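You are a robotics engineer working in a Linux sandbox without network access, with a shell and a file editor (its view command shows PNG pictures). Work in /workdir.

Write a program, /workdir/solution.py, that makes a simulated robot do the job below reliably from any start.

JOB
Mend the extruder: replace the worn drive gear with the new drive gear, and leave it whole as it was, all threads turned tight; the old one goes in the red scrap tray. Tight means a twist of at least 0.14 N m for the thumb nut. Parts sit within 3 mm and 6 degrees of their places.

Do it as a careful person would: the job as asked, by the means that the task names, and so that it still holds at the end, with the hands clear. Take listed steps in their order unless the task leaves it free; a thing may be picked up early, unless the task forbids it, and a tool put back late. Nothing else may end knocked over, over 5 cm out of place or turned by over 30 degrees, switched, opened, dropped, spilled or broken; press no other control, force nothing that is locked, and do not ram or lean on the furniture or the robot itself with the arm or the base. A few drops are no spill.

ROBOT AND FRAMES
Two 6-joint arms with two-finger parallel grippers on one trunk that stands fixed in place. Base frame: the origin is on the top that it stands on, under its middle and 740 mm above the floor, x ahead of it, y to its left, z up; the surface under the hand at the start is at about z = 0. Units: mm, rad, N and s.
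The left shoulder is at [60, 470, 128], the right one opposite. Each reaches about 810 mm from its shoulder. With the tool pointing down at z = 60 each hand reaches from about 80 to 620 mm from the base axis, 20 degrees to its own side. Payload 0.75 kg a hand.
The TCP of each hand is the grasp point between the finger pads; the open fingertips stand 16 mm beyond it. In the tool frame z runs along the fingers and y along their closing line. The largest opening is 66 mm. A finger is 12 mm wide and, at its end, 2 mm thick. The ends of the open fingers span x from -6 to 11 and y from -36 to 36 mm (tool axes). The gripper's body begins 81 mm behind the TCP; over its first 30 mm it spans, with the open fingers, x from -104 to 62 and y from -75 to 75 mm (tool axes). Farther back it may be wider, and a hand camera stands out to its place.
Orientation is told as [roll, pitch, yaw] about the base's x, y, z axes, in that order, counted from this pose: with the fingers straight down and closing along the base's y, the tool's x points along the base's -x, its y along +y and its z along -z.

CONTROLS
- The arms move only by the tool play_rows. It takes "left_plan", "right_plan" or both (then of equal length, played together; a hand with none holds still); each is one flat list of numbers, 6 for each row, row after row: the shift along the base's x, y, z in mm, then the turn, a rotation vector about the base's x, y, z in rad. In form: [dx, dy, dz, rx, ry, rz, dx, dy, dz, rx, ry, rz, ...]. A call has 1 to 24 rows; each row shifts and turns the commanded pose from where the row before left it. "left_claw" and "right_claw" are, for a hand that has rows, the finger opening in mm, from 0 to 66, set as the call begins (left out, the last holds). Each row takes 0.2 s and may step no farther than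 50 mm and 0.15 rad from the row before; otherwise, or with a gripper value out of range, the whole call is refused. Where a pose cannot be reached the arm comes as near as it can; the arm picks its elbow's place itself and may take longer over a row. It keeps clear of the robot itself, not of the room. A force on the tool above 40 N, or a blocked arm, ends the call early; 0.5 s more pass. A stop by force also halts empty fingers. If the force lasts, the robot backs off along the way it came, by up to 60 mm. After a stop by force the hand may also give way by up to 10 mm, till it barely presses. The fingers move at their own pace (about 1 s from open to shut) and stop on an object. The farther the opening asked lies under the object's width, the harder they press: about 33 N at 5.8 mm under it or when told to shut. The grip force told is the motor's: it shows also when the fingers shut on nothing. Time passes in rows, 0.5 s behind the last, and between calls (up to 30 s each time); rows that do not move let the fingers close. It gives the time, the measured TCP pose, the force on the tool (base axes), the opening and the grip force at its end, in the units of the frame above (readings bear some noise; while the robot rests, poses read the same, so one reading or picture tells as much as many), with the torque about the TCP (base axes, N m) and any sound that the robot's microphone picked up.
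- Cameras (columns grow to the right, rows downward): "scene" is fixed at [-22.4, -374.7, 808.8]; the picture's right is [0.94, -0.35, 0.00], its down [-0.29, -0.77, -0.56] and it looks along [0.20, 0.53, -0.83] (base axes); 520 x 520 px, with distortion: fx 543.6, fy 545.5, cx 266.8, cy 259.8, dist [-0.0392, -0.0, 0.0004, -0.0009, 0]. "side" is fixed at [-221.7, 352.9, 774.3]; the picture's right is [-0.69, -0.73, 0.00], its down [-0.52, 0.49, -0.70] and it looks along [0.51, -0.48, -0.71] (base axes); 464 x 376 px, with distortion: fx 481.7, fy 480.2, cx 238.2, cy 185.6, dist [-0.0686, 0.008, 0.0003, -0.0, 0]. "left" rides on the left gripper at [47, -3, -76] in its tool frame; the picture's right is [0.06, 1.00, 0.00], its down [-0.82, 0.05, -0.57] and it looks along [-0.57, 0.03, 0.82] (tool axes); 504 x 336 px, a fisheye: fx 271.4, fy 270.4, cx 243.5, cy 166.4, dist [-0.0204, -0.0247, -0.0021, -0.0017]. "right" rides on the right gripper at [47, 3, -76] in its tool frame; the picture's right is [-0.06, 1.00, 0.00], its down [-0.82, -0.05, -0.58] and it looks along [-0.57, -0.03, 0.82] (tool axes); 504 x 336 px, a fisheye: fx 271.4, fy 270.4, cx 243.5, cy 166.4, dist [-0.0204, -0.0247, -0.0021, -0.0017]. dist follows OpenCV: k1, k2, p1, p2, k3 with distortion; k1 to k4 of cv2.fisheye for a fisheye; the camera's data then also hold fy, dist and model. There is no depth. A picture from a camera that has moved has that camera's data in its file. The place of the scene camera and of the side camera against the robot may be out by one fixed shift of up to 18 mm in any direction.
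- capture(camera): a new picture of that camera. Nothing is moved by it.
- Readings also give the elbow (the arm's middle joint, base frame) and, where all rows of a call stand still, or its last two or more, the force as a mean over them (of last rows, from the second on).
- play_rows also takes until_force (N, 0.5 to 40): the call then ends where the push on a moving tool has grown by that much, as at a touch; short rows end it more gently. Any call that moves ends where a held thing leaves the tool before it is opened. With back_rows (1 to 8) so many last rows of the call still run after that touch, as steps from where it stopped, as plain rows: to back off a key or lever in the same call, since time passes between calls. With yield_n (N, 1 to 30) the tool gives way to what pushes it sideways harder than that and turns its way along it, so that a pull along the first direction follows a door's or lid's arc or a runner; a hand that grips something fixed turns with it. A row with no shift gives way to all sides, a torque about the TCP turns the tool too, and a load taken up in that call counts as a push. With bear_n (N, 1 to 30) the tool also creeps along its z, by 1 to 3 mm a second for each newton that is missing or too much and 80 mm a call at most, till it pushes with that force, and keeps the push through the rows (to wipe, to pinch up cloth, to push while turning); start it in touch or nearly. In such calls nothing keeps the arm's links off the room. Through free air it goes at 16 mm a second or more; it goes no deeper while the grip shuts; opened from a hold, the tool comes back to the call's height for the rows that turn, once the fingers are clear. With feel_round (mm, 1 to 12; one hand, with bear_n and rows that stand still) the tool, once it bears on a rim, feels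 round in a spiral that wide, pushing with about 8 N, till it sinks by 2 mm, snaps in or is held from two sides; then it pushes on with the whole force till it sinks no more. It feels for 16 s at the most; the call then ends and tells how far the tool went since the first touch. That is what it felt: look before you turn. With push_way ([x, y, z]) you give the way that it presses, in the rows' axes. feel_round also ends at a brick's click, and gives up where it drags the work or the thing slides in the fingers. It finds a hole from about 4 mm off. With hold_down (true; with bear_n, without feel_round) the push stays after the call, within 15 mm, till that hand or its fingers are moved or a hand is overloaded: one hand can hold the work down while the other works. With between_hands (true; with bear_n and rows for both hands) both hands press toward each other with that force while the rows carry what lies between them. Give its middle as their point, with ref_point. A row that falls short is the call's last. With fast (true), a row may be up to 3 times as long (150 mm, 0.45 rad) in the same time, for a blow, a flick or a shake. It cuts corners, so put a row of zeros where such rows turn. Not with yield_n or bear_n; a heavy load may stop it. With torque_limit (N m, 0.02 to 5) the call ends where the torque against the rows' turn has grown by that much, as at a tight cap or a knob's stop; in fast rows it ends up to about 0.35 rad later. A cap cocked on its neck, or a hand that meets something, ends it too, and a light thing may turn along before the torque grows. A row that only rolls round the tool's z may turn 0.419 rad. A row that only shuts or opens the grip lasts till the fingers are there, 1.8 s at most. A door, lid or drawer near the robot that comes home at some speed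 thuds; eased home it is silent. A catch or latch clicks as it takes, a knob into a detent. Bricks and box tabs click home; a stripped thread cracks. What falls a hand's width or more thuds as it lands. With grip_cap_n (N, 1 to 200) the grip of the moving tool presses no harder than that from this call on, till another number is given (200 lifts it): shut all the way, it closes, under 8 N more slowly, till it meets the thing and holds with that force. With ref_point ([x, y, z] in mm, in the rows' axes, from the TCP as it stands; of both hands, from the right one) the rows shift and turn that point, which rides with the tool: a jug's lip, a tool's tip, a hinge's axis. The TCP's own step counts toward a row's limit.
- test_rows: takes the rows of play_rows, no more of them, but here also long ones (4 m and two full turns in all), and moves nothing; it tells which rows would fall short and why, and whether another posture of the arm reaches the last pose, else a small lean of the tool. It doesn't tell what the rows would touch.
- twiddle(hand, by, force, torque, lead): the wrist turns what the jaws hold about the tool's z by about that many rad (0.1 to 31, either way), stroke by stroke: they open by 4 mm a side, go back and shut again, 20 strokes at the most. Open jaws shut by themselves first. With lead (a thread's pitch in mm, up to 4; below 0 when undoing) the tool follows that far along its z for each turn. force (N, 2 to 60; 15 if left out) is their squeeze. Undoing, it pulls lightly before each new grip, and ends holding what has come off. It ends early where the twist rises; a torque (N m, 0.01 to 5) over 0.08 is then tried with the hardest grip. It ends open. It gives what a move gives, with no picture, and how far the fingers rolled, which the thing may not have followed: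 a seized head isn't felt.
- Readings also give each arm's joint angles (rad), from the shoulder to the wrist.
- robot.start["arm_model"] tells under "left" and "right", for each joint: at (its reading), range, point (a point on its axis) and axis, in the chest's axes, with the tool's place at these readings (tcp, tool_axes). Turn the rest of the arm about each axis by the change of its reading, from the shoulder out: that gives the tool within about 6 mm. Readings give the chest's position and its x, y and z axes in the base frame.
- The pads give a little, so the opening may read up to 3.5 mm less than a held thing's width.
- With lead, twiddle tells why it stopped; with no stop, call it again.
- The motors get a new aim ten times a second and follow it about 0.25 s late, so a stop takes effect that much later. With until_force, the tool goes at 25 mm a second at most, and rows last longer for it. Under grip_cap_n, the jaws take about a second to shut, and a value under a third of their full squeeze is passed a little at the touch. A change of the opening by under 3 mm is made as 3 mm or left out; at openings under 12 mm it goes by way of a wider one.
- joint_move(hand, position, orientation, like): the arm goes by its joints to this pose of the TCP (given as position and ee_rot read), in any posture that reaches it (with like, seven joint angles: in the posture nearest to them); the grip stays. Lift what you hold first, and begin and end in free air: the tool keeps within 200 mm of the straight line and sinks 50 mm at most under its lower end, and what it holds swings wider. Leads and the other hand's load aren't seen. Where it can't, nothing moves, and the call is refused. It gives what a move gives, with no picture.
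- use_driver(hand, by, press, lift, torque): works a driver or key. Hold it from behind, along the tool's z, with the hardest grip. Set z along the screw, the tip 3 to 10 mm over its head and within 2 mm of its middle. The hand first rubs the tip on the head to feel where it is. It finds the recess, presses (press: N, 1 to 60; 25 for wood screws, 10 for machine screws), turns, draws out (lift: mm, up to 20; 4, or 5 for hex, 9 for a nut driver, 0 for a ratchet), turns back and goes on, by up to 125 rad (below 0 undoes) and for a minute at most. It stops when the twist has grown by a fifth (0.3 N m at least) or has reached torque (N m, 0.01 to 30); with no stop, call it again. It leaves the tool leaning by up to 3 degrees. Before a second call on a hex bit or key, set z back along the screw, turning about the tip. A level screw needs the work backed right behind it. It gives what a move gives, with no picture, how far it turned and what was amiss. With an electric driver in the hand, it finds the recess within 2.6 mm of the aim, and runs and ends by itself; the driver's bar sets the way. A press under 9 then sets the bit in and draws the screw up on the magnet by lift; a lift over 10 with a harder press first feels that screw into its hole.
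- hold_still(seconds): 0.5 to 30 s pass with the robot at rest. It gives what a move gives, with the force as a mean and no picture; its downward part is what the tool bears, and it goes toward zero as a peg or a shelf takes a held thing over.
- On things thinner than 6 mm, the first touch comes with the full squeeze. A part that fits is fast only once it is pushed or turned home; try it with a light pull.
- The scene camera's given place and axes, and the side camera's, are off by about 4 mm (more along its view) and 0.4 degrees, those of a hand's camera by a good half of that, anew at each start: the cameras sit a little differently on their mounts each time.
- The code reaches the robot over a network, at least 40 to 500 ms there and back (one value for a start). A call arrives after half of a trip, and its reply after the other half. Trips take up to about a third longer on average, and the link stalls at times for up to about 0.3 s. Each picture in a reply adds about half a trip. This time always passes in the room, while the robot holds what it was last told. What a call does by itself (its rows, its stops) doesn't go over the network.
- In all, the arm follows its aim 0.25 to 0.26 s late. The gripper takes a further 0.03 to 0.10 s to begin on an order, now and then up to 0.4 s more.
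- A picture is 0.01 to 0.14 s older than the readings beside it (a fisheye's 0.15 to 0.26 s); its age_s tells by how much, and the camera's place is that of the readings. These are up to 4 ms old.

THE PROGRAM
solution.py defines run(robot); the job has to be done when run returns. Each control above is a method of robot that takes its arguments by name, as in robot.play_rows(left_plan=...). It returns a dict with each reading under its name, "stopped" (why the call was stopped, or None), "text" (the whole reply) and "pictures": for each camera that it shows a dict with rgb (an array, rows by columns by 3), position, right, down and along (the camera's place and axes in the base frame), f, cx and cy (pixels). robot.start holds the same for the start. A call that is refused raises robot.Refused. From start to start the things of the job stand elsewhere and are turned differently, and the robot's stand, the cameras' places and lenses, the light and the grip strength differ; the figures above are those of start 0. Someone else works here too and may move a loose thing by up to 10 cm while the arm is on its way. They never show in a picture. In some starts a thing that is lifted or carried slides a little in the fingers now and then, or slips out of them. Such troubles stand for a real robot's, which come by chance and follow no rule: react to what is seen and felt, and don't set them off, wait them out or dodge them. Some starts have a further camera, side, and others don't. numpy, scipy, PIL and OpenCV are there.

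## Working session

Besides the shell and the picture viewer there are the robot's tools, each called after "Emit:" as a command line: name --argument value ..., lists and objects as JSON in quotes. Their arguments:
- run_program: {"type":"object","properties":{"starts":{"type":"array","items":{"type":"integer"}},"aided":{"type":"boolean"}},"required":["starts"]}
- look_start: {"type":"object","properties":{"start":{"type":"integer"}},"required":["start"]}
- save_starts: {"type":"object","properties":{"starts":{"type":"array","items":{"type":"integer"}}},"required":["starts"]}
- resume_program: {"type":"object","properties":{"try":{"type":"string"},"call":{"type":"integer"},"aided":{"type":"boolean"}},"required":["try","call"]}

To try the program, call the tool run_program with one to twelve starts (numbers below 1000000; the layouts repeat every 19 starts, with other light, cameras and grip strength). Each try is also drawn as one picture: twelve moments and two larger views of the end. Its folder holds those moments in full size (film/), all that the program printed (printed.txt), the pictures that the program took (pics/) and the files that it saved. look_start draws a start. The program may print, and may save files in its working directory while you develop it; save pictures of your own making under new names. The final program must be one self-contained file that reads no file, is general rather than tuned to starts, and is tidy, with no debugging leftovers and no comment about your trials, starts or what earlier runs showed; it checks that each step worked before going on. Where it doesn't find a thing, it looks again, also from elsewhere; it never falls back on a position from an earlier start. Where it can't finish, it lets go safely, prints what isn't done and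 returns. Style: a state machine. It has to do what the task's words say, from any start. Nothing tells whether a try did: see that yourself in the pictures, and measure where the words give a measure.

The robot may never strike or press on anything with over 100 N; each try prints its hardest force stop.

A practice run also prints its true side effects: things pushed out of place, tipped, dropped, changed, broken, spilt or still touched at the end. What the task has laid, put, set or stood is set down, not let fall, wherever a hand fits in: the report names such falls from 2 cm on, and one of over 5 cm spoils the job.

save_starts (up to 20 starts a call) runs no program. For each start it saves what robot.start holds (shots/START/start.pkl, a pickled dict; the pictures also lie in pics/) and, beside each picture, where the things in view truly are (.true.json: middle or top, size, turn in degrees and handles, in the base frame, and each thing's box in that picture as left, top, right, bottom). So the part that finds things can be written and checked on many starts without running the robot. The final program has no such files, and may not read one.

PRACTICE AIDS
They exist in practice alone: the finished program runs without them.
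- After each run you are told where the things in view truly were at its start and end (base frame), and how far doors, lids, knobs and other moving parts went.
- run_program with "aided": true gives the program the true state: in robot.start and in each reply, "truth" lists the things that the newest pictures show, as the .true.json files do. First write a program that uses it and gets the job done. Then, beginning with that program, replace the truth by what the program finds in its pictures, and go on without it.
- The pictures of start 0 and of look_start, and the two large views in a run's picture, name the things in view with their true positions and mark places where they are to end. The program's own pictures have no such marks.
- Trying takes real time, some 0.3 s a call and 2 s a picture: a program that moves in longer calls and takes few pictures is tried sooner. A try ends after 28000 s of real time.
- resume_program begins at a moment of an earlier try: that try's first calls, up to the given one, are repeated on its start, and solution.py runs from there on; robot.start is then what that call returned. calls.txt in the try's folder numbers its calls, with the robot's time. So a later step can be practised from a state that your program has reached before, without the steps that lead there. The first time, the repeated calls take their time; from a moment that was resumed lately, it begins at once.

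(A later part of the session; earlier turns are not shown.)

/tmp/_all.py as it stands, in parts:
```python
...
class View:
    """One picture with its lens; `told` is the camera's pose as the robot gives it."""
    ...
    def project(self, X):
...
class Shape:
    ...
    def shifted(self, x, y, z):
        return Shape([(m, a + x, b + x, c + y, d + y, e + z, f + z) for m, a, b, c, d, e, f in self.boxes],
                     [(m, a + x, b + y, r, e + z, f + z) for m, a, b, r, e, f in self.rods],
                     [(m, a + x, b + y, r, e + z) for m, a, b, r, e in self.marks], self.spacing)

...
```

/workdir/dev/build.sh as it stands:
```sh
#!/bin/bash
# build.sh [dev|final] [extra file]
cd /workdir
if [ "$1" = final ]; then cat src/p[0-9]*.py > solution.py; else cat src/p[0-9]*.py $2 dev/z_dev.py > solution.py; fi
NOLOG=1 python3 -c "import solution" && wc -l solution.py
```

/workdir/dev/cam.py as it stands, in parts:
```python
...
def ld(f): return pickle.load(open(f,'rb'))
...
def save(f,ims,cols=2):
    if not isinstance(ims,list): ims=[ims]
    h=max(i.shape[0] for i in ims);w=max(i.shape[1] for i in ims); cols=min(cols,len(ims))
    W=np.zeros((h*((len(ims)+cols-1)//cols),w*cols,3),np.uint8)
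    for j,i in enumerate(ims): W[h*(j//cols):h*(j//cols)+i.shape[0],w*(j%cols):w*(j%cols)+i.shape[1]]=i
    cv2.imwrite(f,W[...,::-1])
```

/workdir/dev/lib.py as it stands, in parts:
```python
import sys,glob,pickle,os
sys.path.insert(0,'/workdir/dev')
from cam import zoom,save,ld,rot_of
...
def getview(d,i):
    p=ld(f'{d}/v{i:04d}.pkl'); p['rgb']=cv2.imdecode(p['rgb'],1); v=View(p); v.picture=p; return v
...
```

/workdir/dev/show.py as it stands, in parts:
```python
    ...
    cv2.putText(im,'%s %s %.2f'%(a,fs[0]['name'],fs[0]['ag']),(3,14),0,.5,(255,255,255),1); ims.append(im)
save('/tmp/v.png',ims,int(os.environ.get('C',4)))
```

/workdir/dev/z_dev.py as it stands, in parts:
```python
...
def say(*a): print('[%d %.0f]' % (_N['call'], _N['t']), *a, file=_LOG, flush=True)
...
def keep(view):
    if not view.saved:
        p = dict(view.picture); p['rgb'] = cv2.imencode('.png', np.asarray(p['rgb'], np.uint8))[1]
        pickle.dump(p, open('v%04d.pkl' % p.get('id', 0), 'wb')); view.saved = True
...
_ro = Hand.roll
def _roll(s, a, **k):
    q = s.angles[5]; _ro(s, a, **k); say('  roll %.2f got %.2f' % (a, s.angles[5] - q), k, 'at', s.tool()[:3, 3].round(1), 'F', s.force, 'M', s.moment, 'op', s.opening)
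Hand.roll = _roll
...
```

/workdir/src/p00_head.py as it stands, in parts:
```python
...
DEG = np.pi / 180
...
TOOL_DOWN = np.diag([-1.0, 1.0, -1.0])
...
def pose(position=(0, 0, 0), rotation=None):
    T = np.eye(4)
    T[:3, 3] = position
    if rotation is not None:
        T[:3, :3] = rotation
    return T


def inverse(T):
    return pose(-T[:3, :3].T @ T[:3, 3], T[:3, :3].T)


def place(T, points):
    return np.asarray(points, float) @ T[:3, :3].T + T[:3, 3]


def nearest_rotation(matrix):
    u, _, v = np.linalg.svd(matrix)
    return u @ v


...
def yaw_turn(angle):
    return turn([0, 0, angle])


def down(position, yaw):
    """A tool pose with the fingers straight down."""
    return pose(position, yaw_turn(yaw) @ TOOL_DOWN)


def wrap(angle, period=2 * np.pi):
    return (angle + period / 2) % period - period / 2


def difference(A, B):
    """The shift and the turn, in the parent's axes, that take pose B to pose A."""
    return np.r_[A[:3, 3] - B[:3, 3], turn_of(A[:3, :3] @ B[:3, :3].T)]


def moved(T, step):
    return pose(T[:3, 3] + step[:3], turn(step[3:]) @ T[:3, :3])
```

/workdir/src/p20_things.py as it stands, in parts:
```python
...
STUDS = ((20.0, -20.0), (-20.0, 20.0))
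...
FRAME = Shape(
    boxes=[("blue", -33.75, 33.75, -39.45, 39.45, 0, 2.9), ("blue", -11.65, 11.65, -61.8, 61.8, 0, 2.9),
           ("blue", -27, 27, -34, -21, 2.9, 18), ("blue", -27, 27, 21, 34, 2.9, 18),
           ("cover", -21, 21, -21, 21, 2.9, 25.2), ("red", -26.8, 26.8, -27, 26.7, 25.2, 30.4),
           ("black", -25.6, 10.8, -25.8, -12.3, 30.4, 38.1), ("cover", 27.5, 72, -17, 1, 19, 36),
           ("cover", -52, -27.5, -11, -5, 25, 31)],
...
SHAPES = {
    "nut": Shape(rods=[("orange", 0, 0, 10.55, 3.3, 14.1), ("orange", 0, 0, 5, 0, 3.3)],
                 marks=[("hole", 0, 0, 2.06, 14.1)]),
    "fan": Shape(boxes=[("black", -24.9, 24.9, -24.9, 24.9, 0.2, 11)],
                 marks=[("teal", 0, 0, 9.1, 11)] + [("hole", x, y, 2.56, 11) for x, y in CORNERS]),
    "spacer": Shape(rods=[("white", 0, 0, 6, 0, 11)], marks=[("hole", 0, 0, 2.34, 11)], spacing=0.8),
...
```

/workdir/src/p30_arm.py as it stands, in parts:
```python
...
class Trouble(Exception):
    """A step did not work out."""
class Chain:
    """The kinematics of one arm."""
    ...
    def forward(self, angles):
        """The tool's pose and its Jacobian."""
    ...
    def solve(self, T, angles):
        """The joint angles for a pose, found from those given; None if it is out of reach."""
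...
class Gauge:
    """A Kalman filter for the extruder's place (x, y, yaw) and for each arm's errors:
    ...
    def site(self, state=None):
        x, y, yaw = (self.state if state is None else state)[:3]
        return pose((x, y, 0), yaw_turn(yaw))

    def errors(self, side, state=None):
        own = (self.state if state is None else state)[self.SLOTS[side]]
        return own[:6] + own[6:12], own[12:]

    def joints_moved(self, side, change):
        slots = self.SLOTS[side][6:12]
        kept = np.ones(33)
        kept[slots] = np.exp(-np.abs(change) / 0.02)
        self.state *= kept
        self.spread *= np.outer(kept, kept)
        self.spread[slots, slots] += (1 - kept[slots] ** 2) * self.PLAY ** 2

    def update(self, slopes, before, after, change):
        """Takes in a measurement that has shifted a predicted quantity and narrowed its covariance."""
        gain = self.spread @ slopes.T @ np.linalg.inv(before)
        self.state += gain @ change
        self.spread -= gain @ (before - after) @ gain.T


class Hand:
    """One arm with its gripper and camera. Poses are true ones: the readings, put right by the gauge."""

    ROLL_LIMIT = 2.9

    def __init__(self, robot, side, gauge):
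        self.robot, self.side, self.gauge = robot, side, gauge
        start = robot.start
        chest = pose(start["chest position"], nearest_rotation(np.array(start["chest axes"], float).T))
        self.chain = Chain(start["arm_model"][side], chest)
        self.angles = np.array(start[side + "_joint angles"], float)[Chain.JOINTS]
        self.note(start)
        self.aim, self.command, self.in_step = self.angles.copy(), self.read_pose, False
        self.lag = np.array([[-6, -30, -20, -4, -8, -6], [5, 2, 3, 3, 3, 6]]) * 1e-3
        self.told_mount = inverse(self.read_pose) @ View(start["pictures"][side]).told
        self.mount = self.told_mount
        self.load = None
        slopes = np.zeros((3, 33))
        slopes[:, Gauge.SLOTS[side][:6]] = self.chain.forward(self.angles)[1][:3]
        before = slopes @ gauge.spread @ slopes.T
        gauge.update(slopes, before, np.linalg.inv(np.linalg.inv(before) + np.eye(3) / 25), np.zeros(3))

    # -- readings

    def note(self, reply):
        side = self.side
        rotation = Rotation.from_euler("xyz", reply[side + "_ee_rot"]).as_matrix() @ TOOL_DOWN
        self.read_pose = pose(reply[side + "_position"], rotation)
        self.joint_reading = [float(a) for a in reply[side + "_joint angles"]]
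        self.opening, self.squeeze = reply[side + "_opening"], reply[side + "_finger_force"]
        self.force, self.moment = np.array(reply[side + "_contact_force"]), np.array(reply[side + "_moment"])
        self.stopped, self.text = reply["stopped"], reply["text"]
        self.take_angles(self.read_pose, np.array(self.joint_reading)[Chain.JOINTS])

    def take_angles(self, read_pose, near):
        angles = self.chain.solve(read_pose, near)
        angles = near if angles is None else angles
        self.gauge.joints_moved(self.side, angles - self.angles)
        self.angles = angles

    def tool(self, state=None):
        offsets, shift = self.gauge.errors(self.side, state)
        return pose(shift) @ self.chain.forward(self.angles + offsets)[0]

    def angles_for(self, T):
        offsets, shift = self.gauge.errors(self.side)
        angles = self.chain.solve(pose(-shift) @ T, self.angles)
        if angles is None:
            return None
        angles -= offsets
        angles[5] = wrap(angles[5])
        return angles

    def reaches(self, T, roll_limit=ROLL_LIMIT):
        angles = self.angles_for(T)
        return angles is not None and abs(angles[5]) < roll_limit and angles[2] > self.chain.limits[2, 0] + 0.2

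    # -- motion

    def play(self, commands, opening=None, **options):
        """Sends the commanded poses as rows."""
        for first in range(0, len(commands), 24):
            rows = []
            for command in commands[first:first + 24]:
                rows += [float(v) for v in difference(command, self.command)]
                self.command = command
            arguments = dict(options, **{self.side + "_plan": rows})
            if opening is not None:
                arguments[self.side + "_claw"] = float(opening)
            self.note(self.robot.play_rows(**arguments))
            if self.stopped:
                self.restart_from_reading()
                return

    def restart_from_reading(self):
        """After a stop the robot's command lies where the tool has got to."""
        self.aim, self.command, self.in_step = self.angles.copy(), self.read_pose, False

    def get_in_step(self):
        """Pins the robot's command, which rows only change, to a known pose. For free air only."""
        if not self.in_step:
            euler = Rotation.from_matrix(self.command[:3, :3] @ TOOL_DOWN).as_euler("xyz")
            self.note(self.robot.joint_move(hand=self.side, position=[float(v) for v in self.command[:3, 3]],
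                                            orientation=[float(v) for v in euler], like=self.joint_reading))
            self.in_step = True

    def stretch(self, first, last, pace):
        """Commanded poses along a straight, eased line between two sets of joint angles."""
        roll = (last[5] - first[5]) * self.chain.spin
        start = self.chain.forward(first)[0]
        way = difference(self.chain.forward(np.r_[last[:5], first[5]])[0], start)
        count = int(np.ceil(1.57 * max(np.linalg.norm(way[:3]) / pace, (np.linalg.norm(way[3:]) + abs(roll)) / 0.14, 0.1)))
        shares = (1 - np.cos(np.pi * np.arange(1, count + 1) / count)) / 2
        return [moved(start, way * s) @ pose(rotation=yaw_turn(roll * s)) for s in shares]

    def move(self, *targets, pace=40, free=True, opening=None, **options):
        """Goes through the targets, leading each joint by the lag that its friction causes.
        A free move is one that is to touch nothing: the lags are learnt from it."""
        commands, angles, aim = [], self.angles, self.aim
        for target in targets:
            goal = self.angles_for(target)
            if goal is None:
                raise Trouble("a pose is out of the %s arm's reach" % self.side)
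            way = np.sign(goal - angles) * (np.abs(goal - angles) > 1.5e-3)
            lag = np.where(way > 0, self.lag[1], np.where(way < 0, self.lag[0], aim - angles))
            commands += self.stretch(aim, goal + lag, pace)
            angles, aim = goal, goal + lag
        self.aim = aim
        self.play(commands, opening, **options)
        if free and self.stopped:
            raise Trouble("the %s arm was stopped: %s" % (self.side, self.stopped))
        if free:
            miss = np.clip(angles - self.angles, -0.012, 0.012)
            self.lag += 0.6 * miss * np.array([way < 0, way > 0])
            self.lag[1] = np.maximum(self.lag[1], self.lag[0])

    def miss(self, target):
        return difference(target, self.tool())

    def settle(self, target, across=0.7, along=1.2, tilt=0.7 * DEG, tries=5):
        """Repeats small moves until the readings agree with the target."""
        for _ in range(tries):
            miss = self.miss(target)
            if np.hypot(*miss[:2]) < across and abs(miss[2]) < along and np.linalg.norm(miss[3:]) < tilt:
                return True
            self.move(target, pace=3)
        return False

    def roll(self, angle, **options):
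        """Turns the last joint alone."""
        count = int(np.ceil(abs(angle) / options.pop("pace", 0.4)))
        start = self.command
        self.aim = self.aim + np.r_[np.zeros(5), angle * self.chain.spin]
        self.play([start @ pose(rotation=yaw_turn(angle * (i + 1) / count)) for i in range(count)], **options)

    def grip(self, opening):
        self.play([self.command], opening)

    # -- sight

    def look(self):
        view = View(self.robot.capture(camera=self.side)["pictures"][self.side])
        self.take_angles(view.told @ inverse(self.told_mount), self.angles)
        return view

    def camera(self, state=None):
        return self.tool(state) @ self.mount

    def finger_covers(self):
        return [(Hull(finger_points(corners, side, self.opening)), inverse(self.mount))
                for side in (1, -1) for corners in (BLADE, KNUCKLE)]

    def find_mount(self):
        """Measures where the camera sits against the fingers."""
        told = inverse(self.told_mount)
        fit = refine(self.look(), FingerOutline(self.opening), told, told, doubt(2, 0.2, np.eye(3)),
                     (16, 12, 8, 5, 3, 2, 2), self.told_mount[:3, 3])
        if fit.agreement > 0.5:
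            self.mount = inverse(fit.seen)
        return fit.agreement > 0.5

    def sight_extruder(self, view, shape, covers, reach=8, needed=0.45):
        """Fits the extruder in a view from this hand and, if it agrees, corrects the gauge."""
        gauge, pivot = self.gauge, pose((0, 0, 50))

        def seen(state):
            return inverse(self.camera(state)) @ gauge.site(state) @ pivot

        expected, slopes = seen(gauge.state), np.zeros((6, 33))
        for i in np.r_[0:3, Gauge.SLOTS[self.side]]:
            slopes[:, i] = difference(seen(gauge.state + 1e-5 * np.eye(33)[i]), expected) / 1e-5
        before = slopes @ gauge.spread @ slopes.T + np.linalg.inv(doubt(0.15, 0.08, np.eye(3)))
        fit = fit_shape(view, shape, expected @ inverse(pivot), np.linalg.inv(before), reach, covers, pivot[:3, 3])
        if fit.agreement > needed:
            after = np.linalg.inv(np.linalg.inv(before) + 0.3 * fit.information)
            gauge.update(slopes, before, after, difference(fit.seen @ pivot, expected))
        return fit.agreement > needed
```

```bash
cd /workdir; python3 - <<'E'
p='src/p30_arm.py'; s=open(p).read()
a=s.index('class Hand:')
s=s[:a]+'''class Hand:
    """One arm with its gripper and camera. Poses are true ones: the readings, put right by the gauge."""

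    ROLL_LIMIT = 2.75
    SAG = np.array([0, 17, 13, 0, 0, 0]) * 1e-3 / 400
    FRICTION = np.array([5, 0.5, 0, 0.5, 0.7, 4]) * 1e-3
    LOAD_FRICTION = np.array([0, 10, 11, 0, 0, 0]) * 1e-3 / 400

    def __init__(self, robot, side, gauge):
        self.robot, self.side, self.gauge = robot, side, gauge
        self.sign = 1 if side == "left" else -1
        self.home = down((240, self.sign * 330, 240), -self.sign * np.pi / 2)
        start = robot.start
        chest = pose(start["chest position"], nearest_rotation(np.array(start["chest axes"], float).T))
        self.chain = Chain(start["arm_model"][side], chest)
        self.angles = np.array(start[side + "_joint angles"], float)[Chain.JOINTS]
        self.note(start)
        self.restart_from_reading()
        self.bias, self.stickiness = np.zeros(6), np.zeros(6)
        self.told_mount = inverse(self.read_pose) @ View(start["pictures"][side]).told
        self.mount = self.told_mount
        slopes = np.zeros((3, 33))
        slopes[:, Gauge.SLOTS[side][:6]] = self.chain.forward(self.angles)[1][:3]
        before = slopes @ gauge.spread @ slopes.T
        gauge.update(slopes, before, np.linalg.inv(np.linalg.inv(before) + np.eye(3) / 25), np.zeros(3))

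    # -- readings

    def note(self, reply):
        side = self.side
        rotation = Rotation.from_euler("xyz", reply[side + "_ee_rot"]).as_matrix() @ TOOL_DOWN
        self.read_pose = pose(reply[side + "_position"], rotation)
        self.joint_reading = [float(a) for a in reply[side + "_joint angles"]]
        self.opening, self.squeeze = reply[side + "_opening"], reply[side + "_finger_force"]
        self.force, self.moment = np.array(reply[side + "_contact_force"]), np.array(reply[side + "_moment"])
        self.stopped, self.text = reply["stopped"], reply["text"]
        self.take_angles(self.read_pose, np.array(self.joint_reading)[Chain.JOINTS])

    def take_angles(self, read_pose, near):
        angles = self.chain.solve(read_pose, near)
        angles = near if angles is None else angles
        self.gauge.joints_moved(self.side, angles - self.angles)
        self.angles = angles

    def tool(self, state=None):
        offsets, shift = self.gauge.errors(self.side, state)
        return pose(shift) @ self.chain.forward(self.angles + offsets)[0]

    def wrist(self):
        """The last joint's angle, counted about the tool's z."""
        return self.angles[5] * self.chain.spin

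    def angles_for(self, T):
        offsets, shift = self.gauge.errors(self.side)
        angles = self.chain.solve(pose(-shift) @ T, self.angles)
        if angles is None:
            return None
        angles -= offsets
        angles[5] = wrap(angles[5])
        return angles

    def reaches(self, *poses):
        for T in poses:
            angles = self.angles_for(T)
            if angles is None or abs(angles[5]) > self.ROLL_LIMIT or angles[2] < self.chain.limits[2, 0] + 0.2:
                return False
        return True

    # -- motion

    def play(self, commands, opening=None, **options):
        """Sends the commanded poses as rows."""
        for first in range(0, len(commands), 24):
            rows = []
            for command in commands[first:first + 24]:
                rows += [float(v) for v in difference(command, self.command)]
                self.command = command
            arguments = dict(options, **{self.side + "_plan": rows})
            if opening is not None:
                arguments[self.side + "_claw"] = float(opening)
            self.note(self.robot.play_rows(**arguments))
            if self.stopped:
                self.restart_from_reading()
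                return

    def restart_from_reading(self):
        """After a stop the robot's command lies about where the tool has got to."""
        self.aim, self.command, self.in_step = self.angles.copy(), self.read_pose, False

    def get_in_step(self):
        """Pins the robot's command, which rows only change, to a known pose. For free air only."""
        if not self.in_step:
            euler = Rotation.from_matrix(self.command[:3, :3] @ TOOL_DOWN).as_euler("xyz")
            self.note(self.robot.joint_move(hand=self.side, position=[float(v) for v in self.command[:3, 3]],
                                            orientation=[float(v) for v in euler], like=self.joint_reading))
            self.in_step = True

    def lead(self, angles, way):
        """How far each joint's aim has to lie ahead of it, against weight and friction."""
        lever = self.chain.forward(angles)[1][2]
        friction = np.maximum(self.FRICTION + self.LOAD_FRICTION * np.abs(lever) + self.stickiness, 0)
        return self.SAG * lever + self.bias + way * friction

    def stretch(self, first, last, pace):
        """Commanded poses along a straight, eased line between two sets of joint angles."""
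        roll = (last[5] - first[5]) * self.chain.spin
        start = self.chain.forward(first)[0]
        way = difference(self.chain.forward(np.r_[last[:5], first[5]])[0], start)
        rows = max(np.linalg.norm(way[:3]) / pace, (np.linalg.norm(way[3:]) + abs(roll)) / 0.14, 0.1)
        count = int(np.ceil(1.57 * rows))
        shares = (1 - np.cos(np.pi * np.arange(1, count + 1) / count)) / 2
        return [moved(start, way * s) @ pose(rotation=yaw_turn(roll * s)) for s in shares]

    def move(self, *targets, pace=40, free=True, opening=None):
        """Goes through the targets in straight lines. A free move is one that is to touch nothing;
        what it misses by is learnt from."""
        commands, angles, aim = [], self.angles, self.aim
        for target in targets:
            goal = self.angles_for(target)
            if goal is None:
                raise Trouble("a pose is out of the %s arm's reach" % self.side)
            way = np.sign(goal - angles) * (np.abs(goal - angles) > 1e-3)
            taut = angles + self.lead(angles, 0.8 * way)
            if np.any((taut - aim) * way > 6e-3) and np.abs(goal - angles).max() > 0.01:
                commands += self.stretch(aim, taut, 40)
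                aim = taut
            commands += self.stretch(aim, goal + self.lead(goal, way), pace)
            angles, aim = goal, goal + self.lead(goal, way)
        self.aim = aim
        self.play(commands, opening)
        if self.stopped:
            raise Trouble("the %s arm was stopped: %s" % (self.side, self.stopped))
        if free:
            miss = np.clip(angles - self.angles, -0.012, 0.012)
            self.bias += np.array([0.6, 0.6, 0.6, 0.8, 0.8, 0.7]) * miss
            self.stickiness += np.array([0.1, 0.12, 0.12, 0.02, 0.02, 0.05]) * miss * way

    def miss(self, target):
        return difference(target, self.tool())

    def settle(self, target, across=0.7, along=1.2, tries=5):
        """Repeats small moves until the readings agree with the target."""
        for _ in range(tries):
            miss = self.miss(target)
            if np.hypot(*miss[:2]) < across and abs(miss[2]) < along and np.linalg.norm(miss[3:]) < 0.8 * DEG:
                return
            self.move(target, pace=4)

    def feel(self, target, step, slack):
        """Goes up or down to the target in short steps; False as soon as the tool stays behind
        by `slack`, which presses with a few newtons for each millimetre."""
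        rise = self.miss(target)[2]
        for rest in np.linspace(rise, 0, int(np.ceil(abs(rise) / step)) + 1)[1:]:
            stage = raised(target, -rest)
            self.move(stage, pace=4, free=False)
            if self.miss(stage)[2] * np.sign(rise) > slack:
                return False
        return True

    def relax(self):
        """Takes the push off whatever the tool touches."""
        self.move(self.tool(), free=False)

    def roll(self, angle, pace=0.4, **options):
        """Turns the last joint alone."""
        count, start = max(1, int(np.ceil(abs(angle) / pace))), self.command
        self.aim = self.aim + np.r_[np.zeros(5), angle * self.chain.spin]
        self.play([start @ pose(rotation=yaw_turn(angle * (i + 1) / count)) for i in range(count)], **options)

    def grip(self, opening):
        self.play([self.command], opening)

'''+s[s.index('    # -- sight'):]
s=s.replace('''        gauge, pivot = self.gauge, pose((0, 0, 50))
''','''        gauge, pivot = self.gauge, pose((0, 0, 50))
        gauge.loosen(self.side)
''')
s=s.replace('''    def update(self, slopes''','''    def loosen(self, side):
        slots = self.SLOTS[side][12:]
        self.spread[slots, slots] += 0.25 ** 2

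    def update(self, slopes''')
open(p,'w').write(s)
p='src/p00_head.py'; s=open(p).read()
s=s.replace('''def wrap(''','''def raised(T, height):
    return pose((0, 0, height)) @ T


def wrap(''')
open(p,'w').write(s)
p='dev/z_dev.py'; s=open(p).read()
s=s.replace("def _roll(s, a, **k):\n    q = s.angles[5]; _ro(s, a, **k); say('  roll %.2f got %.2f' % (a, s.angles[5] - q)","def _roll(s, a, *b, **k):\n    q = s.wrist(); _ro(s, a, *b, **k); say('  roll %.2f got %.2f' % (a, s.wrist() - q)")
open(p,'w').write(s)
E
cat > /tmp/x3.py <<'E'
SEAT={'gear':31,'worn':31,'sink':52,'spacer':64,'fan':75,'nut':86}
def run(robot):
    T={t['name']:t for t in robot.start['truth']}; G=Gauge(); H={s:Hand(robot,s,G) for s in('left','right')}; D=[]
    parts={'worn':('worn',0,0),'sink':('sink',0,0),'s0':('spacer',*STUDS[0]),'s1':('spacer',*STUDS[1]),'fan':('fan',0,0),'n0':('nut',*STUDS[0]),'n1':('nut',*STUDS[1])}
    S=FRAME
    for k,x,y in parts.values(): S=S+SHAPES[k].shifted(x,y,SEAT[k])
    def shot(h,tag,sight=0):
        v=h.look(); keep(v)
        for t in robot.truth or []: T[t['name']]=t
        if sight: h.sight_extruder(v,S,h.finger_covers(),sight)
        D.append(dict(id=v.picture['id'],tag=tag,side=h.side,cam=h.camera(),mount=h.mount,opening=h.opening,site=G.site()))
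    for s,h in H.items():
        h.get_in_step(); h.move(h.home); say('mount',h.find_mount()); shot(h,'home')
    for c in robot.start['pictures']:
        if c in('scene','side'):
            v=View(robot.capture(camera=c)['pictures'][c]); keep(v); D.append(dict(id=v.picture['id'],tag=c,cam=v.told))
            for t in robot.truth or []: T[t['name']]=t
    c=np.array(T['cooling fan']['centre']); G.state[:2]=c[:2]+[5,-6]
    for s,h in H.items():
        sg=h.sign; yaw=-sg*np.pi/2
        h.move(down((210,sg*170,220),yaw)); shot(h,'first',45)
        p=G.site()@down((0,sg*60,170),yaw); h.move(p); shot(h,'second',20)
        for x,y in((210,60),(210,170),(210,280),(210,380)):
            h.move(down((x,sg*y,200),yaw)); shot(h,'survey',8 if y<200 else 0)
        g=np.array(T['new drive gear']['centre'])
        if h.reaches(down((g[0],g[1],150),yaw)) and np.hypot(*g[:2])>120:
            h.move(down((g[0],g[1],150),yaw),opening=36); shot(h,'gear150')
            if np.hypot(*(g-c)[:2])>85:
                for z in(80,45):
                    h.move(down((g[0],g[1],z),yaw)); shot(h,'gear%d'%z)
                h.move(down((g[0],g[1],150),yaw))
            else:
                h.move(down((g[0],g[1],125),yaw)); shot(h,'gear125');h.move(down((g[0],g[1],150),yaw))
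        g=np.array(T['scrap tray']['centre'])
        if h.reaches(down((g[0],g[1],150),yaw)):
            h.move(down((g[0],g[1],150),yaw),opening=16); shot(h,'tray150')
        h.move(h.home,opening=66)
    pickle.dump((D,T),open('data.pkl','wb'))
E
dev/build.sh dev /tmp/x3.py
```

```text
872 solution.py
```

Emit:
run_program --starts '[10,1,4,8,9,11,18,29]' --aided true

```text
start 10: the program ran to its end; ended at 77 s after 44 calls; force stops 0; side effects: none; picture: runs/012_start10/film.png
truly, at the start (base frame, mm): new drive gear middle [230.0, 148.0, 7.0], turned -119.0 degrees; heat sink middle [255.0, 80.0, 58.0], turned -90.0 degrees; spacer middle [275.0, 60.0, 69.0], turned -90.0 degrees; spacer middle [235.0, 100.0, 69.0], turned -90.0 degrees; cooling fan middle [255.0, 80.0, 80.0], turned -90.0 degrees; thumb nut middle [275.0, 60.0, 93.0], turned -90.0 degrees; thumb nut middle [235.0, 100.0, 93.0], turned -90.0 degrees; red scrap tray top [161.0, -100.0, 4.0], turned -96.0 degrees; scrap tray middle [161.0, -100.0, 14.0], turned -96.0 degrees; extruder leaflet middle [584.0, 113.0, 133.0], turned -82.0 degrees; oil can middle [650.0, -220.0, 93.0], turned -70.0 degrees
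truly, at the end (base frame, mm): new drive gear middle [230.0, 148.0, 7.0], turned -119.0 degrees; heat sink middle [255.0, 80.0, 58.0], turned -90.0 degrees; spacer middle [275.0, 60.0, 69.0], turned -90.0 degrees; spacer middle [235.0, 100.0, 69.0], turned -90.0 degrees; cooling fan middle [255.0, 80.0, 80.0], turned -90.0 degrees; thumb nut middle [275.0, 60.0, 93.0], turned -90.0 degrees; thumb nut middle [235.0, 100.0, 93.0], turned -90.0 degrees; red scrap tray top [161.0, -100.0, 4.0], turned -96.0 degrees; scrap tray middle [161.0, -100.0, 14.0], turned -96.0 degrees; spider abdomen middle [273.0, -694.0, 54.0], turned 0.0 degrees; extruder leaflet middle [584.0, 113.0, 133.0], turned -82.0 degrees

start 1: the program ran to its end; ended at 85 s after 48 calls; force stops 0; side effects: none; picture: runs/012_start1/film.png
truly, at the start (base frame, mm): new drive gear middle [339.0, 45.0, 9.0], turned -137.0 degrees; heat sink middle [255.0, 30.0, 58.0], turned -90.0 degrees; spacer middle [275.0, 10.0, 69.0], turned -90.0 degrees; spacer middle [235.0, 50.0, 69.0], turned -90.0 degrees; cooling fan middle [255.0, 30.0, 80.0], turned -90.0 degrees; thumb nut middle [275.0, 10.0, 93.0], turned -90.0 degrees; thumb nut middle [235.0, 50.0, 93.0], turned -90.0 degrees; red scrap tray top [134.0, -49.0, 4.0], turned -120.0 degrees; extruder leaflet middle [509.0, 111.0, 133.0], turned -80.0 degrees; scrap tray middle [134.0, -49.0, 14.0], turned -120.0 degrees; oil can middle [650.0, -270.0, 93.0], turned -70.0 degrees
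truly, at the end (base frame, mm): new drive gear middle [361.0, 109.0, 9.0], turned -138.0 degrees; heat sink middle [255.0, 30.0, 58.0], turned -90.0 degrees; spacer middle [275.0, 10.0, 69.0], turned -90.0 degrees; spacer middle [235.0, 50.0, 69.0], turned -90.0 degrees; cooling fan middle [255.0, 30.0, 80.0], turned -90.0 degrees; thumb nut middle [275.0, 10.0, 93.0], turned -90.0 degrees; thumb nut middle [235.0, 50.0, 93.0], turned -90.0 degrees; red scrap tray top [134.0, -49.0, 4.0], turned -120.0 degrees; scrap tray middle [134.0, -49.0, 14.0], turned -120.0 degrees; extruder leaflet middle [509.0, 111.0, 133.0], turned -80.0 degrees

start 4: the program ran to its end; ended at 72 s after 47 calls; force stops 0; side effects: none; picture: runs/012_start4/film.png
truly, at the start (base frame, mm): new drive gear middle [307.0, 186.0, 9.0], turned -137.0 degrees; heat sink middle [205.0, 80.0, 58.0], turned -90.0 degrees; spacer middle [185.0, 100.0, 69.0], turned -90.0 degrees; cooling fan middle [205.0, 80.0, 80.0], turned -90.0 degrees; thumb nut middle [225.0, 60.0, 93.0], turned -90.0 degrees; thumb nut middle [185.0, 100.0, 93.0], turned -90.0 degrees; worn drive gear middle [205.0, 80.0, 40.0], turned -90.0 degrees; red scrap tray top [236.0, -62.0, 4.0], turned 145.0 degrees; spider abdomen middle [224.0, -694.0, 54.0], turned 0.0 degrees; extruder leaflet middle [487.0, 99.0, 133.0], turned -91.0 degrees; long spider leg middle [232.0, -764.0, 43.0], turned 0.0 degrees; short spider leg middle [223.0, -809.0, 39.0], turned 0.0 degrees
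truly, at the end (base frame, mm): new drive gear middle [307.0, 186.0, 9.0], turned -137.0 degrees; heat sink middle [205.0, 80.0, 58.0], turned -90.0 degrees; spacer middle [225.0, 60.0, 69.0], turned -90.0 degrees; spacer middle [185.0, 100.0, 69.0], turned -90.0 degrees; cooling fan middle [205.0, 80.0, 80.0], turned -90.0 degrees; thumb nut middle [225.0, 60.0, 93.0], turned -90.0 degrees; thumb nut middle [185.0, 100.0, 93.0], turned -90.0 degrees; worn drive gear middle [205.0, 80.0, 40.0], turned -90.0 degrees; red scrap tray top [236.0, -62.0, 4.0], turned 145.0 degrees; scrap tray middle [236.0, -62.0, 14.0], turned 145.0 degrees; extruder leaflet middle [487.0, 99.0, 133.0], turned -91.0 degrees; spider abdomen middle [224.0, -694.0, 54.0], turned 0.0 degrees; oil can middle [600.0, -220.0, 93.0], turned -70.0 degrees

start 8: the program ran to its end; ended at 56 s after 38 calls; force stops 0; side effects: none; picture: runs/012_start8/film.png
truly, at the start (base frame, mm): new drive gear middle [86.0, 7.0, 9.0], turned 165.0 degrees; heat sink middle [155.0, 30.0, 58.0], turned -90.0 degrees; spacer middle [175.0, 10.0, 69.0], turned -90.0 degrees; spacer middle [135.0, 50.0, 69.0], turned -90.0 degrees; cooling fan middle [155.0, 30.0, 80.0], turned -90.0 degrees; thumb nut middle [175.0, 10.0, 93.0], turned -90.0 degrees; thumb nut middle [135.0, 50.0, 93.0], turned -90.0 degrees; red scrap tray top [199.0, -203.0, 4.0], turned -94.0 degrees; extruder leaflet middle [412.0, 94.0, 133.0], turned -92.0 degrees; scrap tray middle [199.0, -203.0, 14.0], turned -94.0 degrees; oil can middle [550.0, -270.0, 93.0], turned -70.0 degrees
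truly, at the end (base frame, mm): new drive gear middle [86.0, 7.0, 9.0], turned 165.0 degrees; heat sink middle [155.0, 30.0, 58.0], turned -90.0 degrees; spacer middle [175.0, 10.0, 69.0], turned -90.0 degrees; spacer middle [135.0, 50.0, 69.0], turned -90.0 degrees; cooling fan middle [155.0, 30.0, 80.0], turned -90.0 degrees; thumb nut middle [175.0, 10.0, 93.0], turned -90.0 degrees; thumb nut middle [135.0, 50.0, 93.0], turned -90.0 degrees; worn drive gear middle [155.0, 30.0, 40.0], turned -90.0 degrees; red scrap tray top [199.0, -203.0, 4.0], turned -94.0 degrees; scrap tray middle [199.0, -203.0, 14.0], turned -94.0 degrees; extruder leaflet middle [412.0, 94.0, 133.0], turned -92.0 degrees; oil can middle [550.0, -270.0, 93.0], turned -70.0 degrees

start 9: the program ran to its end; ended at 68 s after 48 calls; force stops 0; side effects: none; picture: runs/012_start9/film.png
truly, at the start (base frame, mm): new drive gear middle [323.0, -27.0, 9.0], turned -42.0 degrees; heat sink middle [255.0, -70.0, 58.0], turned -90.0 degrees; spacer middle [275.0, -90.0, 69.0], turned -90.0 degrees; cooling fan middle [255.0, -70.0, 80.0], turned -90.0 degrees; thumb nut middle [275.0, -90.0, 93.0], turned -90.0 degrees; thumb nut middle [235.0, -50.0, 93.0], turned -90.0 degrees; red scrap tray top [136.0, -236.0, 4.0], turned -110.0 degrees; scrap tray middle [136.0, -236.0, 14.0], turned -110.0 degrees; extruder leaflet middle [496.0, 20.0, 133.0], turned -84.0 degrees
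truly, at the end (base frame, mm): new drive gear middle [323.0, -27.0, 9.0], turned -42.0 degrees; heat sink middle [255.0, -70.0, 58.0], turned -90.0 degrees; spacer middle [275.0, -90.0, 69.0], turned -90.0 degrees; spacer middle [235.0, -50.0, 69.0], turned -90.0 degrees; cooling fan middle [255.0, -70.0, 80.0], turned -90.0 degrees; thumb nut middle [275.0, -90.0, 93.0], turned -90.0 degrees; thumb nut middle [235.0, -50.0, 93.0], turned -90.0 degrees; red scrap tray top [136.0, -236.0, 4.0], turned -110.0 degrees; scrap tray middle [136.0, -236.0, 14.0], turned -110.0 degrees; extruder leaflet middle [496.0, 20.0, 133.0], turned -84.0 degrees

start 11: the program ran to its end; ended at 97 s after 52 calls; force stops 0; side effects: none; picture: runs/012_start11/film.png
truly, at the start (base frame, mm): new drive gear middle [170.0, 69.0, 9.0], turned -173.0 degrees; heat sink middle [255.0, -20.0, 58.0], turned -90.0 degrees; spacer middle [275.0, -40.0, 69.0], turned -90.0 degrees; spacer middle [235.0, 0.0, 69.0], turned -90.0 degrees; cooling fan middle [255.0, -20.0, 80.0], turned -90.0 degrees; thumb nut middle [275.0, -40.0, 93.0], turned -90.0 degrees; thumb nut middle [235.0, 0.0, 93.0], turned -90.0 degrees; red scrap tray top [360.0, 13.0, 4.0], turned 50.0 degrees; scrap tray middle [360.0, 13.0, 14.0], turned 50.0 degrees; extruder leaflet middle [577.0, 48.0, 133.0], turned -84.0 degrees; oil can middle [650.0, -320.0, 93.0], turned -70.0 degrees
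truly, at the end (base frame, mm): new drive gear middle [170.0, 69.0, 9.0], turned -173.0 degrees; heat sink middle [255.0, -20.0, 58.0], turned -90.0 degrees; spacer middle [275.0, -40.0, 69.0], turned -90.0 degrees; spacer middle [235.0, 0.0, 69.0], turned -90.0 degrees; cooling fan middle [255.0, -20.0, 80.0], turned -90.0 degrees; thumb nut middle [275.0, -40.0, 93.0], turned -90.0 degrees; thumb nut middle [235.0, 0.0, 93.0], turned -90.0 degrees; red scrap tray top [360.0, 13.0, 4.0], turned 50.0 degrees; scrap tray middle [360.0, 13.0, 14.0], turned 50.0 degrees

start 18: the program ran to its end; ended at 76 s after 53 calls; force stops 0; side effects: none; picture: runs/012_start18/film.png
truly, at the start (base frame, mm): new drive gear middle [230.0, 28.0, 9.0], turned -5.0 degrees; heat sink middle [155.0, 80.0, 58.0], turned -90.0 degrees; spacer middle [175.0, 60.0, 69.0], turned -90.0 degrees; spacer middle [135.0, 100.0, 69.0], turned -90.0 degrees; cooling fan middle [155.0, 80.0, 80.0], turned -90.0 degrees; thumb nut middle [175.0, 60.0, 93.0], turned -90.0 degrees; thumb nut middle [135.0, 100.0, 93.0], turned -90.0 degrees; red scrap tray top [141.0, -121.0, 4.0], turned -149.0 degrees; extruder leaflet middle [404.0, 203.0, 133.0], turned -91.0 degrees; scrap tray middle [141.0, -121.0, 14.0], turned -149.0 degrees; oil can middle [550.0, -220.0, 93.0], turned -70.0 degrees
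truly, at the end (base frame, mm): new drive gear middle [263.0, -20.0, 9.0], turned -5.0 degrees; heat sink middle [155.0, 80.0, 58.0], turned -90.0 degrees; spacer middle [175.0, 60.0, 69.0], turned -90.0 degrees; spacer middle [135.0, 100.0, 69.0], turned -90.0 degrees; cooling fan middle [155.0, 80.0, 80.0], turned -90.0 degrees; thumb nut middle [175.0, 60.0, 93.0], turned -90.0 degrees; thumb nut middle [135.0, 100.0, 93.0], turned -90.0 degrees; red scrap tray top [141.0, -121.0, 4.0], turned -149.0 degrees; extruder leaflet middle [404.0, 203.0, 133.0], turned -91.0 degrees; scrap tray middle [141.0, -121.0, 14.0], turned -149.0 degrees; oil can middle [550.0, -220.0, 93.0], turned -70.0 degrees; spider abdomen middle [173.0, -694.0, 54.0], turned 0.0 degrees

start 29: the program ran to its end; ended at 76 s after 44 calls; force stops 0; side effects: none; picture: runs/012_start29/film.png
truly, at the start (base frame, mm): new drive gear middle [230.0, 148.0, 7.0], turned -119.0 degrees; heat sink middle [255.0, 80.0, 58.0], turned -90.0 degrees; spacer middle [235.0, 100.0, 69.0], turned -90.0 degrees; cooling fan middle [255.0, 80.0, 80.0], turned -90.0 degrees; thumb nut middle [275.0, 60.0, 93.0], turned -90.0 degrees; thumb nut middle [235.0, 100.0, 93.0], turned -90.0 degrees; red scrap tray top [161.0, -100.0, 4.0], turned -96.0 degrees; scrap tray middle [161.0, -100.0, 14.0], turned -96.0 degrees; extruder leaflet middle [584.0, 113.0, 133.0], turned -82.0 degrees
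truly, at the end (base frame, mm): new drive gear middle [230.0, 148.0, 7.0], turned -119.0 degrees; heat sink middle [255.0, 80.0, 58.0], turned -90.0 degrees; spacer middle [235.0, 100.0, 69.0], turned -90.0 degrees; cooling fan middle [255.0, 80.0, 80.0], turned -90.0 degrees; thumb nut middle [275.0, 60.0, 93.0], turned -90.0 degrees; thumb nut middle [235.0, 100.0, 93.0], turned -90.0 degrees; red scrap tray top [161.0, -100.0, 4.0], turned -96.0 degrees; scrap tray middle [161.0, -100.0, 14.0], turned -96.0 degrees; spider abdomen middle [273.0, -694.0, 54.0], turned 0.0 degrees; extruder leaflet middle [584.0, 113.0, 133.0], turned -82.0 degrees
```

```bash
cd /workdir; cat > /tmp/g1.py <<'E'
import sys; sys.path.insert(0,'/workdir/dev')
from lib import *
ims=[]
for st in(10,1,4,9,11,18,29):
    d=f'runs/012_start{st}'; D,T=ld(d+'/data.pkl')
    for e in D:
        if e['tag'] in('gear125','gear45'):
            v=getview(d,e['id']); tr=[t for t in v.picture['truth'] if t['name']=='new drive gear']
            if not tr or 'box' not in tr[0]: 
                c=v.project(place(inverse(e['cam']),tr[0]['centre'] if tr else T['new drive gear']['centre']))[0]
            else: b=tr[0]['box']; c=((b[0]+b[2])/2,(b[1]+b[3])/2)
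            print(st,e['tag'],e['side'],tr[0]['centre'] if tr else None,np.round(c))
            x,y=int(c[0]),int(c[1]); im=np.ascontiguousarray(v.rgb[max(0,y-36):y+36,max(0,x-36):x+36][::-1,::-1].astype('uint8'))
            if im.size: im=cv2.resize(im,(290,290),interpolation=cv2.INTER_CUBIC); cv2.putText(im,'%d %s'%(st,e['tag']),(3,14),0,.5,(255,255,255),1); ims.append(im)
save('/tmp/v.png',ims,4)
d='runs/012_start18'; D,T=ld(d+'/data.pkl')
save('/tmp/w.png',[cv2.resize(np.ascontiguousarray(getview(d,e['id']).rgb[::-1,::-1].astype('uint8')),None,fx=.75,fy=.75) for e in D if e.get('side')=='left' and e['tag'] in('home','first','survey')],3)
E
python3 /tmp/g1.py; grep -h "fit\|mount" runs/012_start{10,9}/log.txt | cut -c1-110
```

```text
10 gear125 left [230.0, 148.0, 7.0] [242.  62.]
1 gear45 left [361.0, 109.0, 9.0] [311. -28.]
4 gear45 left [307.0, 186.0, 9.0] [247. 101.]
9 gear125 left [323.0, -27.0, 9.0] [249.  76.]
9 gear125 right [323.0, -27.0, 9.0] [241.  64.]
11 gear45 left [170.0, 69.0, 9.0] [247. 103.]
11 gear45 right [170.0, 69.0, 9.0] [237. 107.]
18 gear45 left [230.0, 28.0, 9.0] [247. 108.]
18 gear45 right [263.0, -20.0, 9.0] [155.  11.]
29 gear125 left [230.0, 148.0, 7.0] [247.  73.]
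[3 6] mount True
[8 16] mount True
[13 21]   fit 1 frame ag 0.88 n 1381 moved [-7.3  7.4 -2.2 -2.8  0.7 -2.3]
[15 24]   fit 2 frame ag 0.88 n 1072 moved [-1.7  0.3  0.9 -0.1 -0.  -0. ]
[17 27]   fit 3 frame ag 0.90 n 881 moved [-0.9 -0.1 -0.4  0.1  0.4 -0.4]
[19 30]   fit 4 frame ag 0.88 n 1372 moved [-0.1  0.1 -0.3 -0.1 -0.2  0.2]
[31 51]   fit 5 frame ag 0.73 n 1620 moved [-27.8 -11.8   0.1   1.2  -2.4   2.1]
[33 55]   fit 6 frame ag 0.82 n 1149 moved [ 1.2  1.7  0.5 -0.2 -0.1  0.2]
[35 58]   fit 7 frame ag 0.81 n 1598 moved [-0.6  0.2 -0.2  0.   0.  -0. ]
[37 61]   fit 8 frame ag 0.76 n 1620 moved [-0.6 -0.1  0.2  0.  -0.1  0. ]
[3 5] mount True
[7 12] mount True
[12 16]   fit 1 frame ag 0.82 n 1448 moved [-2.1 -5.2 -6.2 -0.3 -0.1 -2.6]
[14 19]   fit 2 frame ag 0.85 n 1081 moved [-3.4  1.2  1.7 -0.3 -0.2 -0.1]
[16 21]   fit 3 frame ag 0.86 n 1437 moved [-0.5 -1.3 -0.7  0.  -0.1  0. ]
[18 23]   fit 4 frame ag 0.82 n 1476 moved [-0.7 -1.8  0.2  0.2 -0.1  0.1]
[30 42]   fit 5 frame ag 0.86 n 1572 moved [ 4.9  9.5  2.5 -1.4  1.5 -2.7]
[32 45]   fit 6 frame ag 0.87 n 1136 moved [ 0.9  0.   0.6 -0.1  0.  -0.1]
[34 47]   fit 7 frame ag 0.88 n 1119 moved [ 1.5 -0.1 -0.2  0.   0.1  0.1]
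[36 49]   fit 8 frame ag 0.86 n 1580 moved [ 0.1 -1.7 -0.4  0.2  0.1 -0.1]
```

View /tmp/v.png

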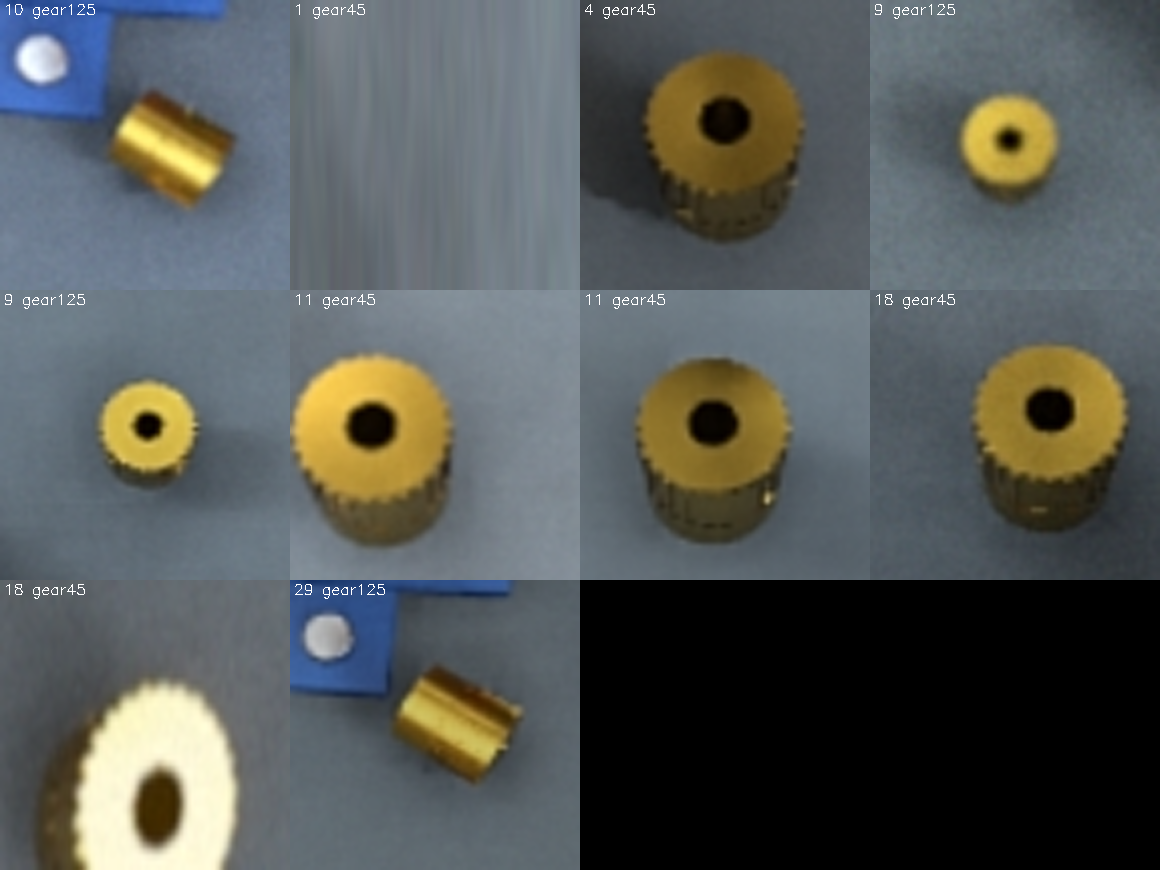

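View /tmp/w.png

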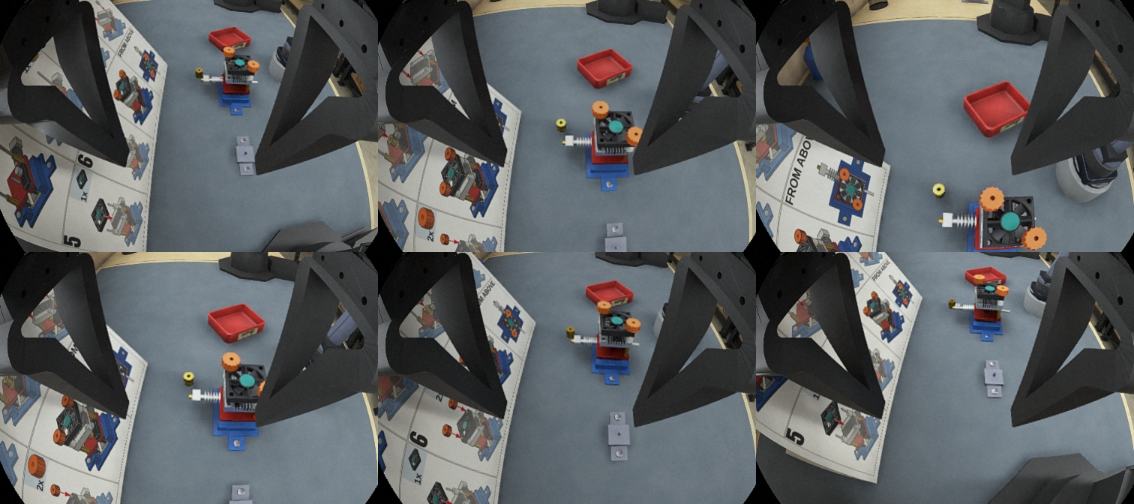

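```bash
cd /workdir; cat > /tmp/g2.py <<'E'
import sys; sys.path.insert(0,'/workdir/dev')
from lib import *
def plain(view):
    log=np.log(cv2.GaussianBlur(view.rgb,(0,0),1.0)+10)-view.mat
    light=log.mean(axis=2); tint=np.linalg.norm(log-light[...,None],axis=2)
    edge=np.hypot(*[np.abs(cv2.Sobel(log,cv2.CV_64F,i,1-i)).max(axis=2) for i in (0,1)])/8
    return light,tint,edge
ims=[]
for st in(10,1,4,9,11,18):
    d=f'runs/012_start{st}'; D,T=ld(d+'/data.pkl')
    e=[e for e in D if e['tag']=='survey'][2 if st%2 else 6]; v=getview(d,e['id']); l,t,g=plain(v)
    im=v.rgb.astype('uint8').copy(); m=np.stack([(l<-.55)|(l>.4),t>.12,g>.03],2).astype('uint8')*255
    print(st,v.mat,np.percentile(g[(t<.05)&(abs(l)<.2)],[50,90]))
    ims+=[cv2.resize(np.ascontiguousarray(a[::-1,::-1]),None,fx=.7,fy=.7,interpolation=cv2.INTER_AREA) for a in(im,m)]
save('/tmp/v.png',ims,4)
E
python3 /tmp/g2.py
```

```text
10 [4.89 4.99 5.07] [0.   0.01]
1 [4.94 5.01 5.07] [0.01 0.01]
4 [4.87 4.99 5.05] [0.   0.01]
9 [4.87 4.98 5.03] [0.01 0.01]
11 [5.03 5.09 5.15] [0.   0.01]
18 [4.92 4.99 5.04] [0.01 0.01]
```

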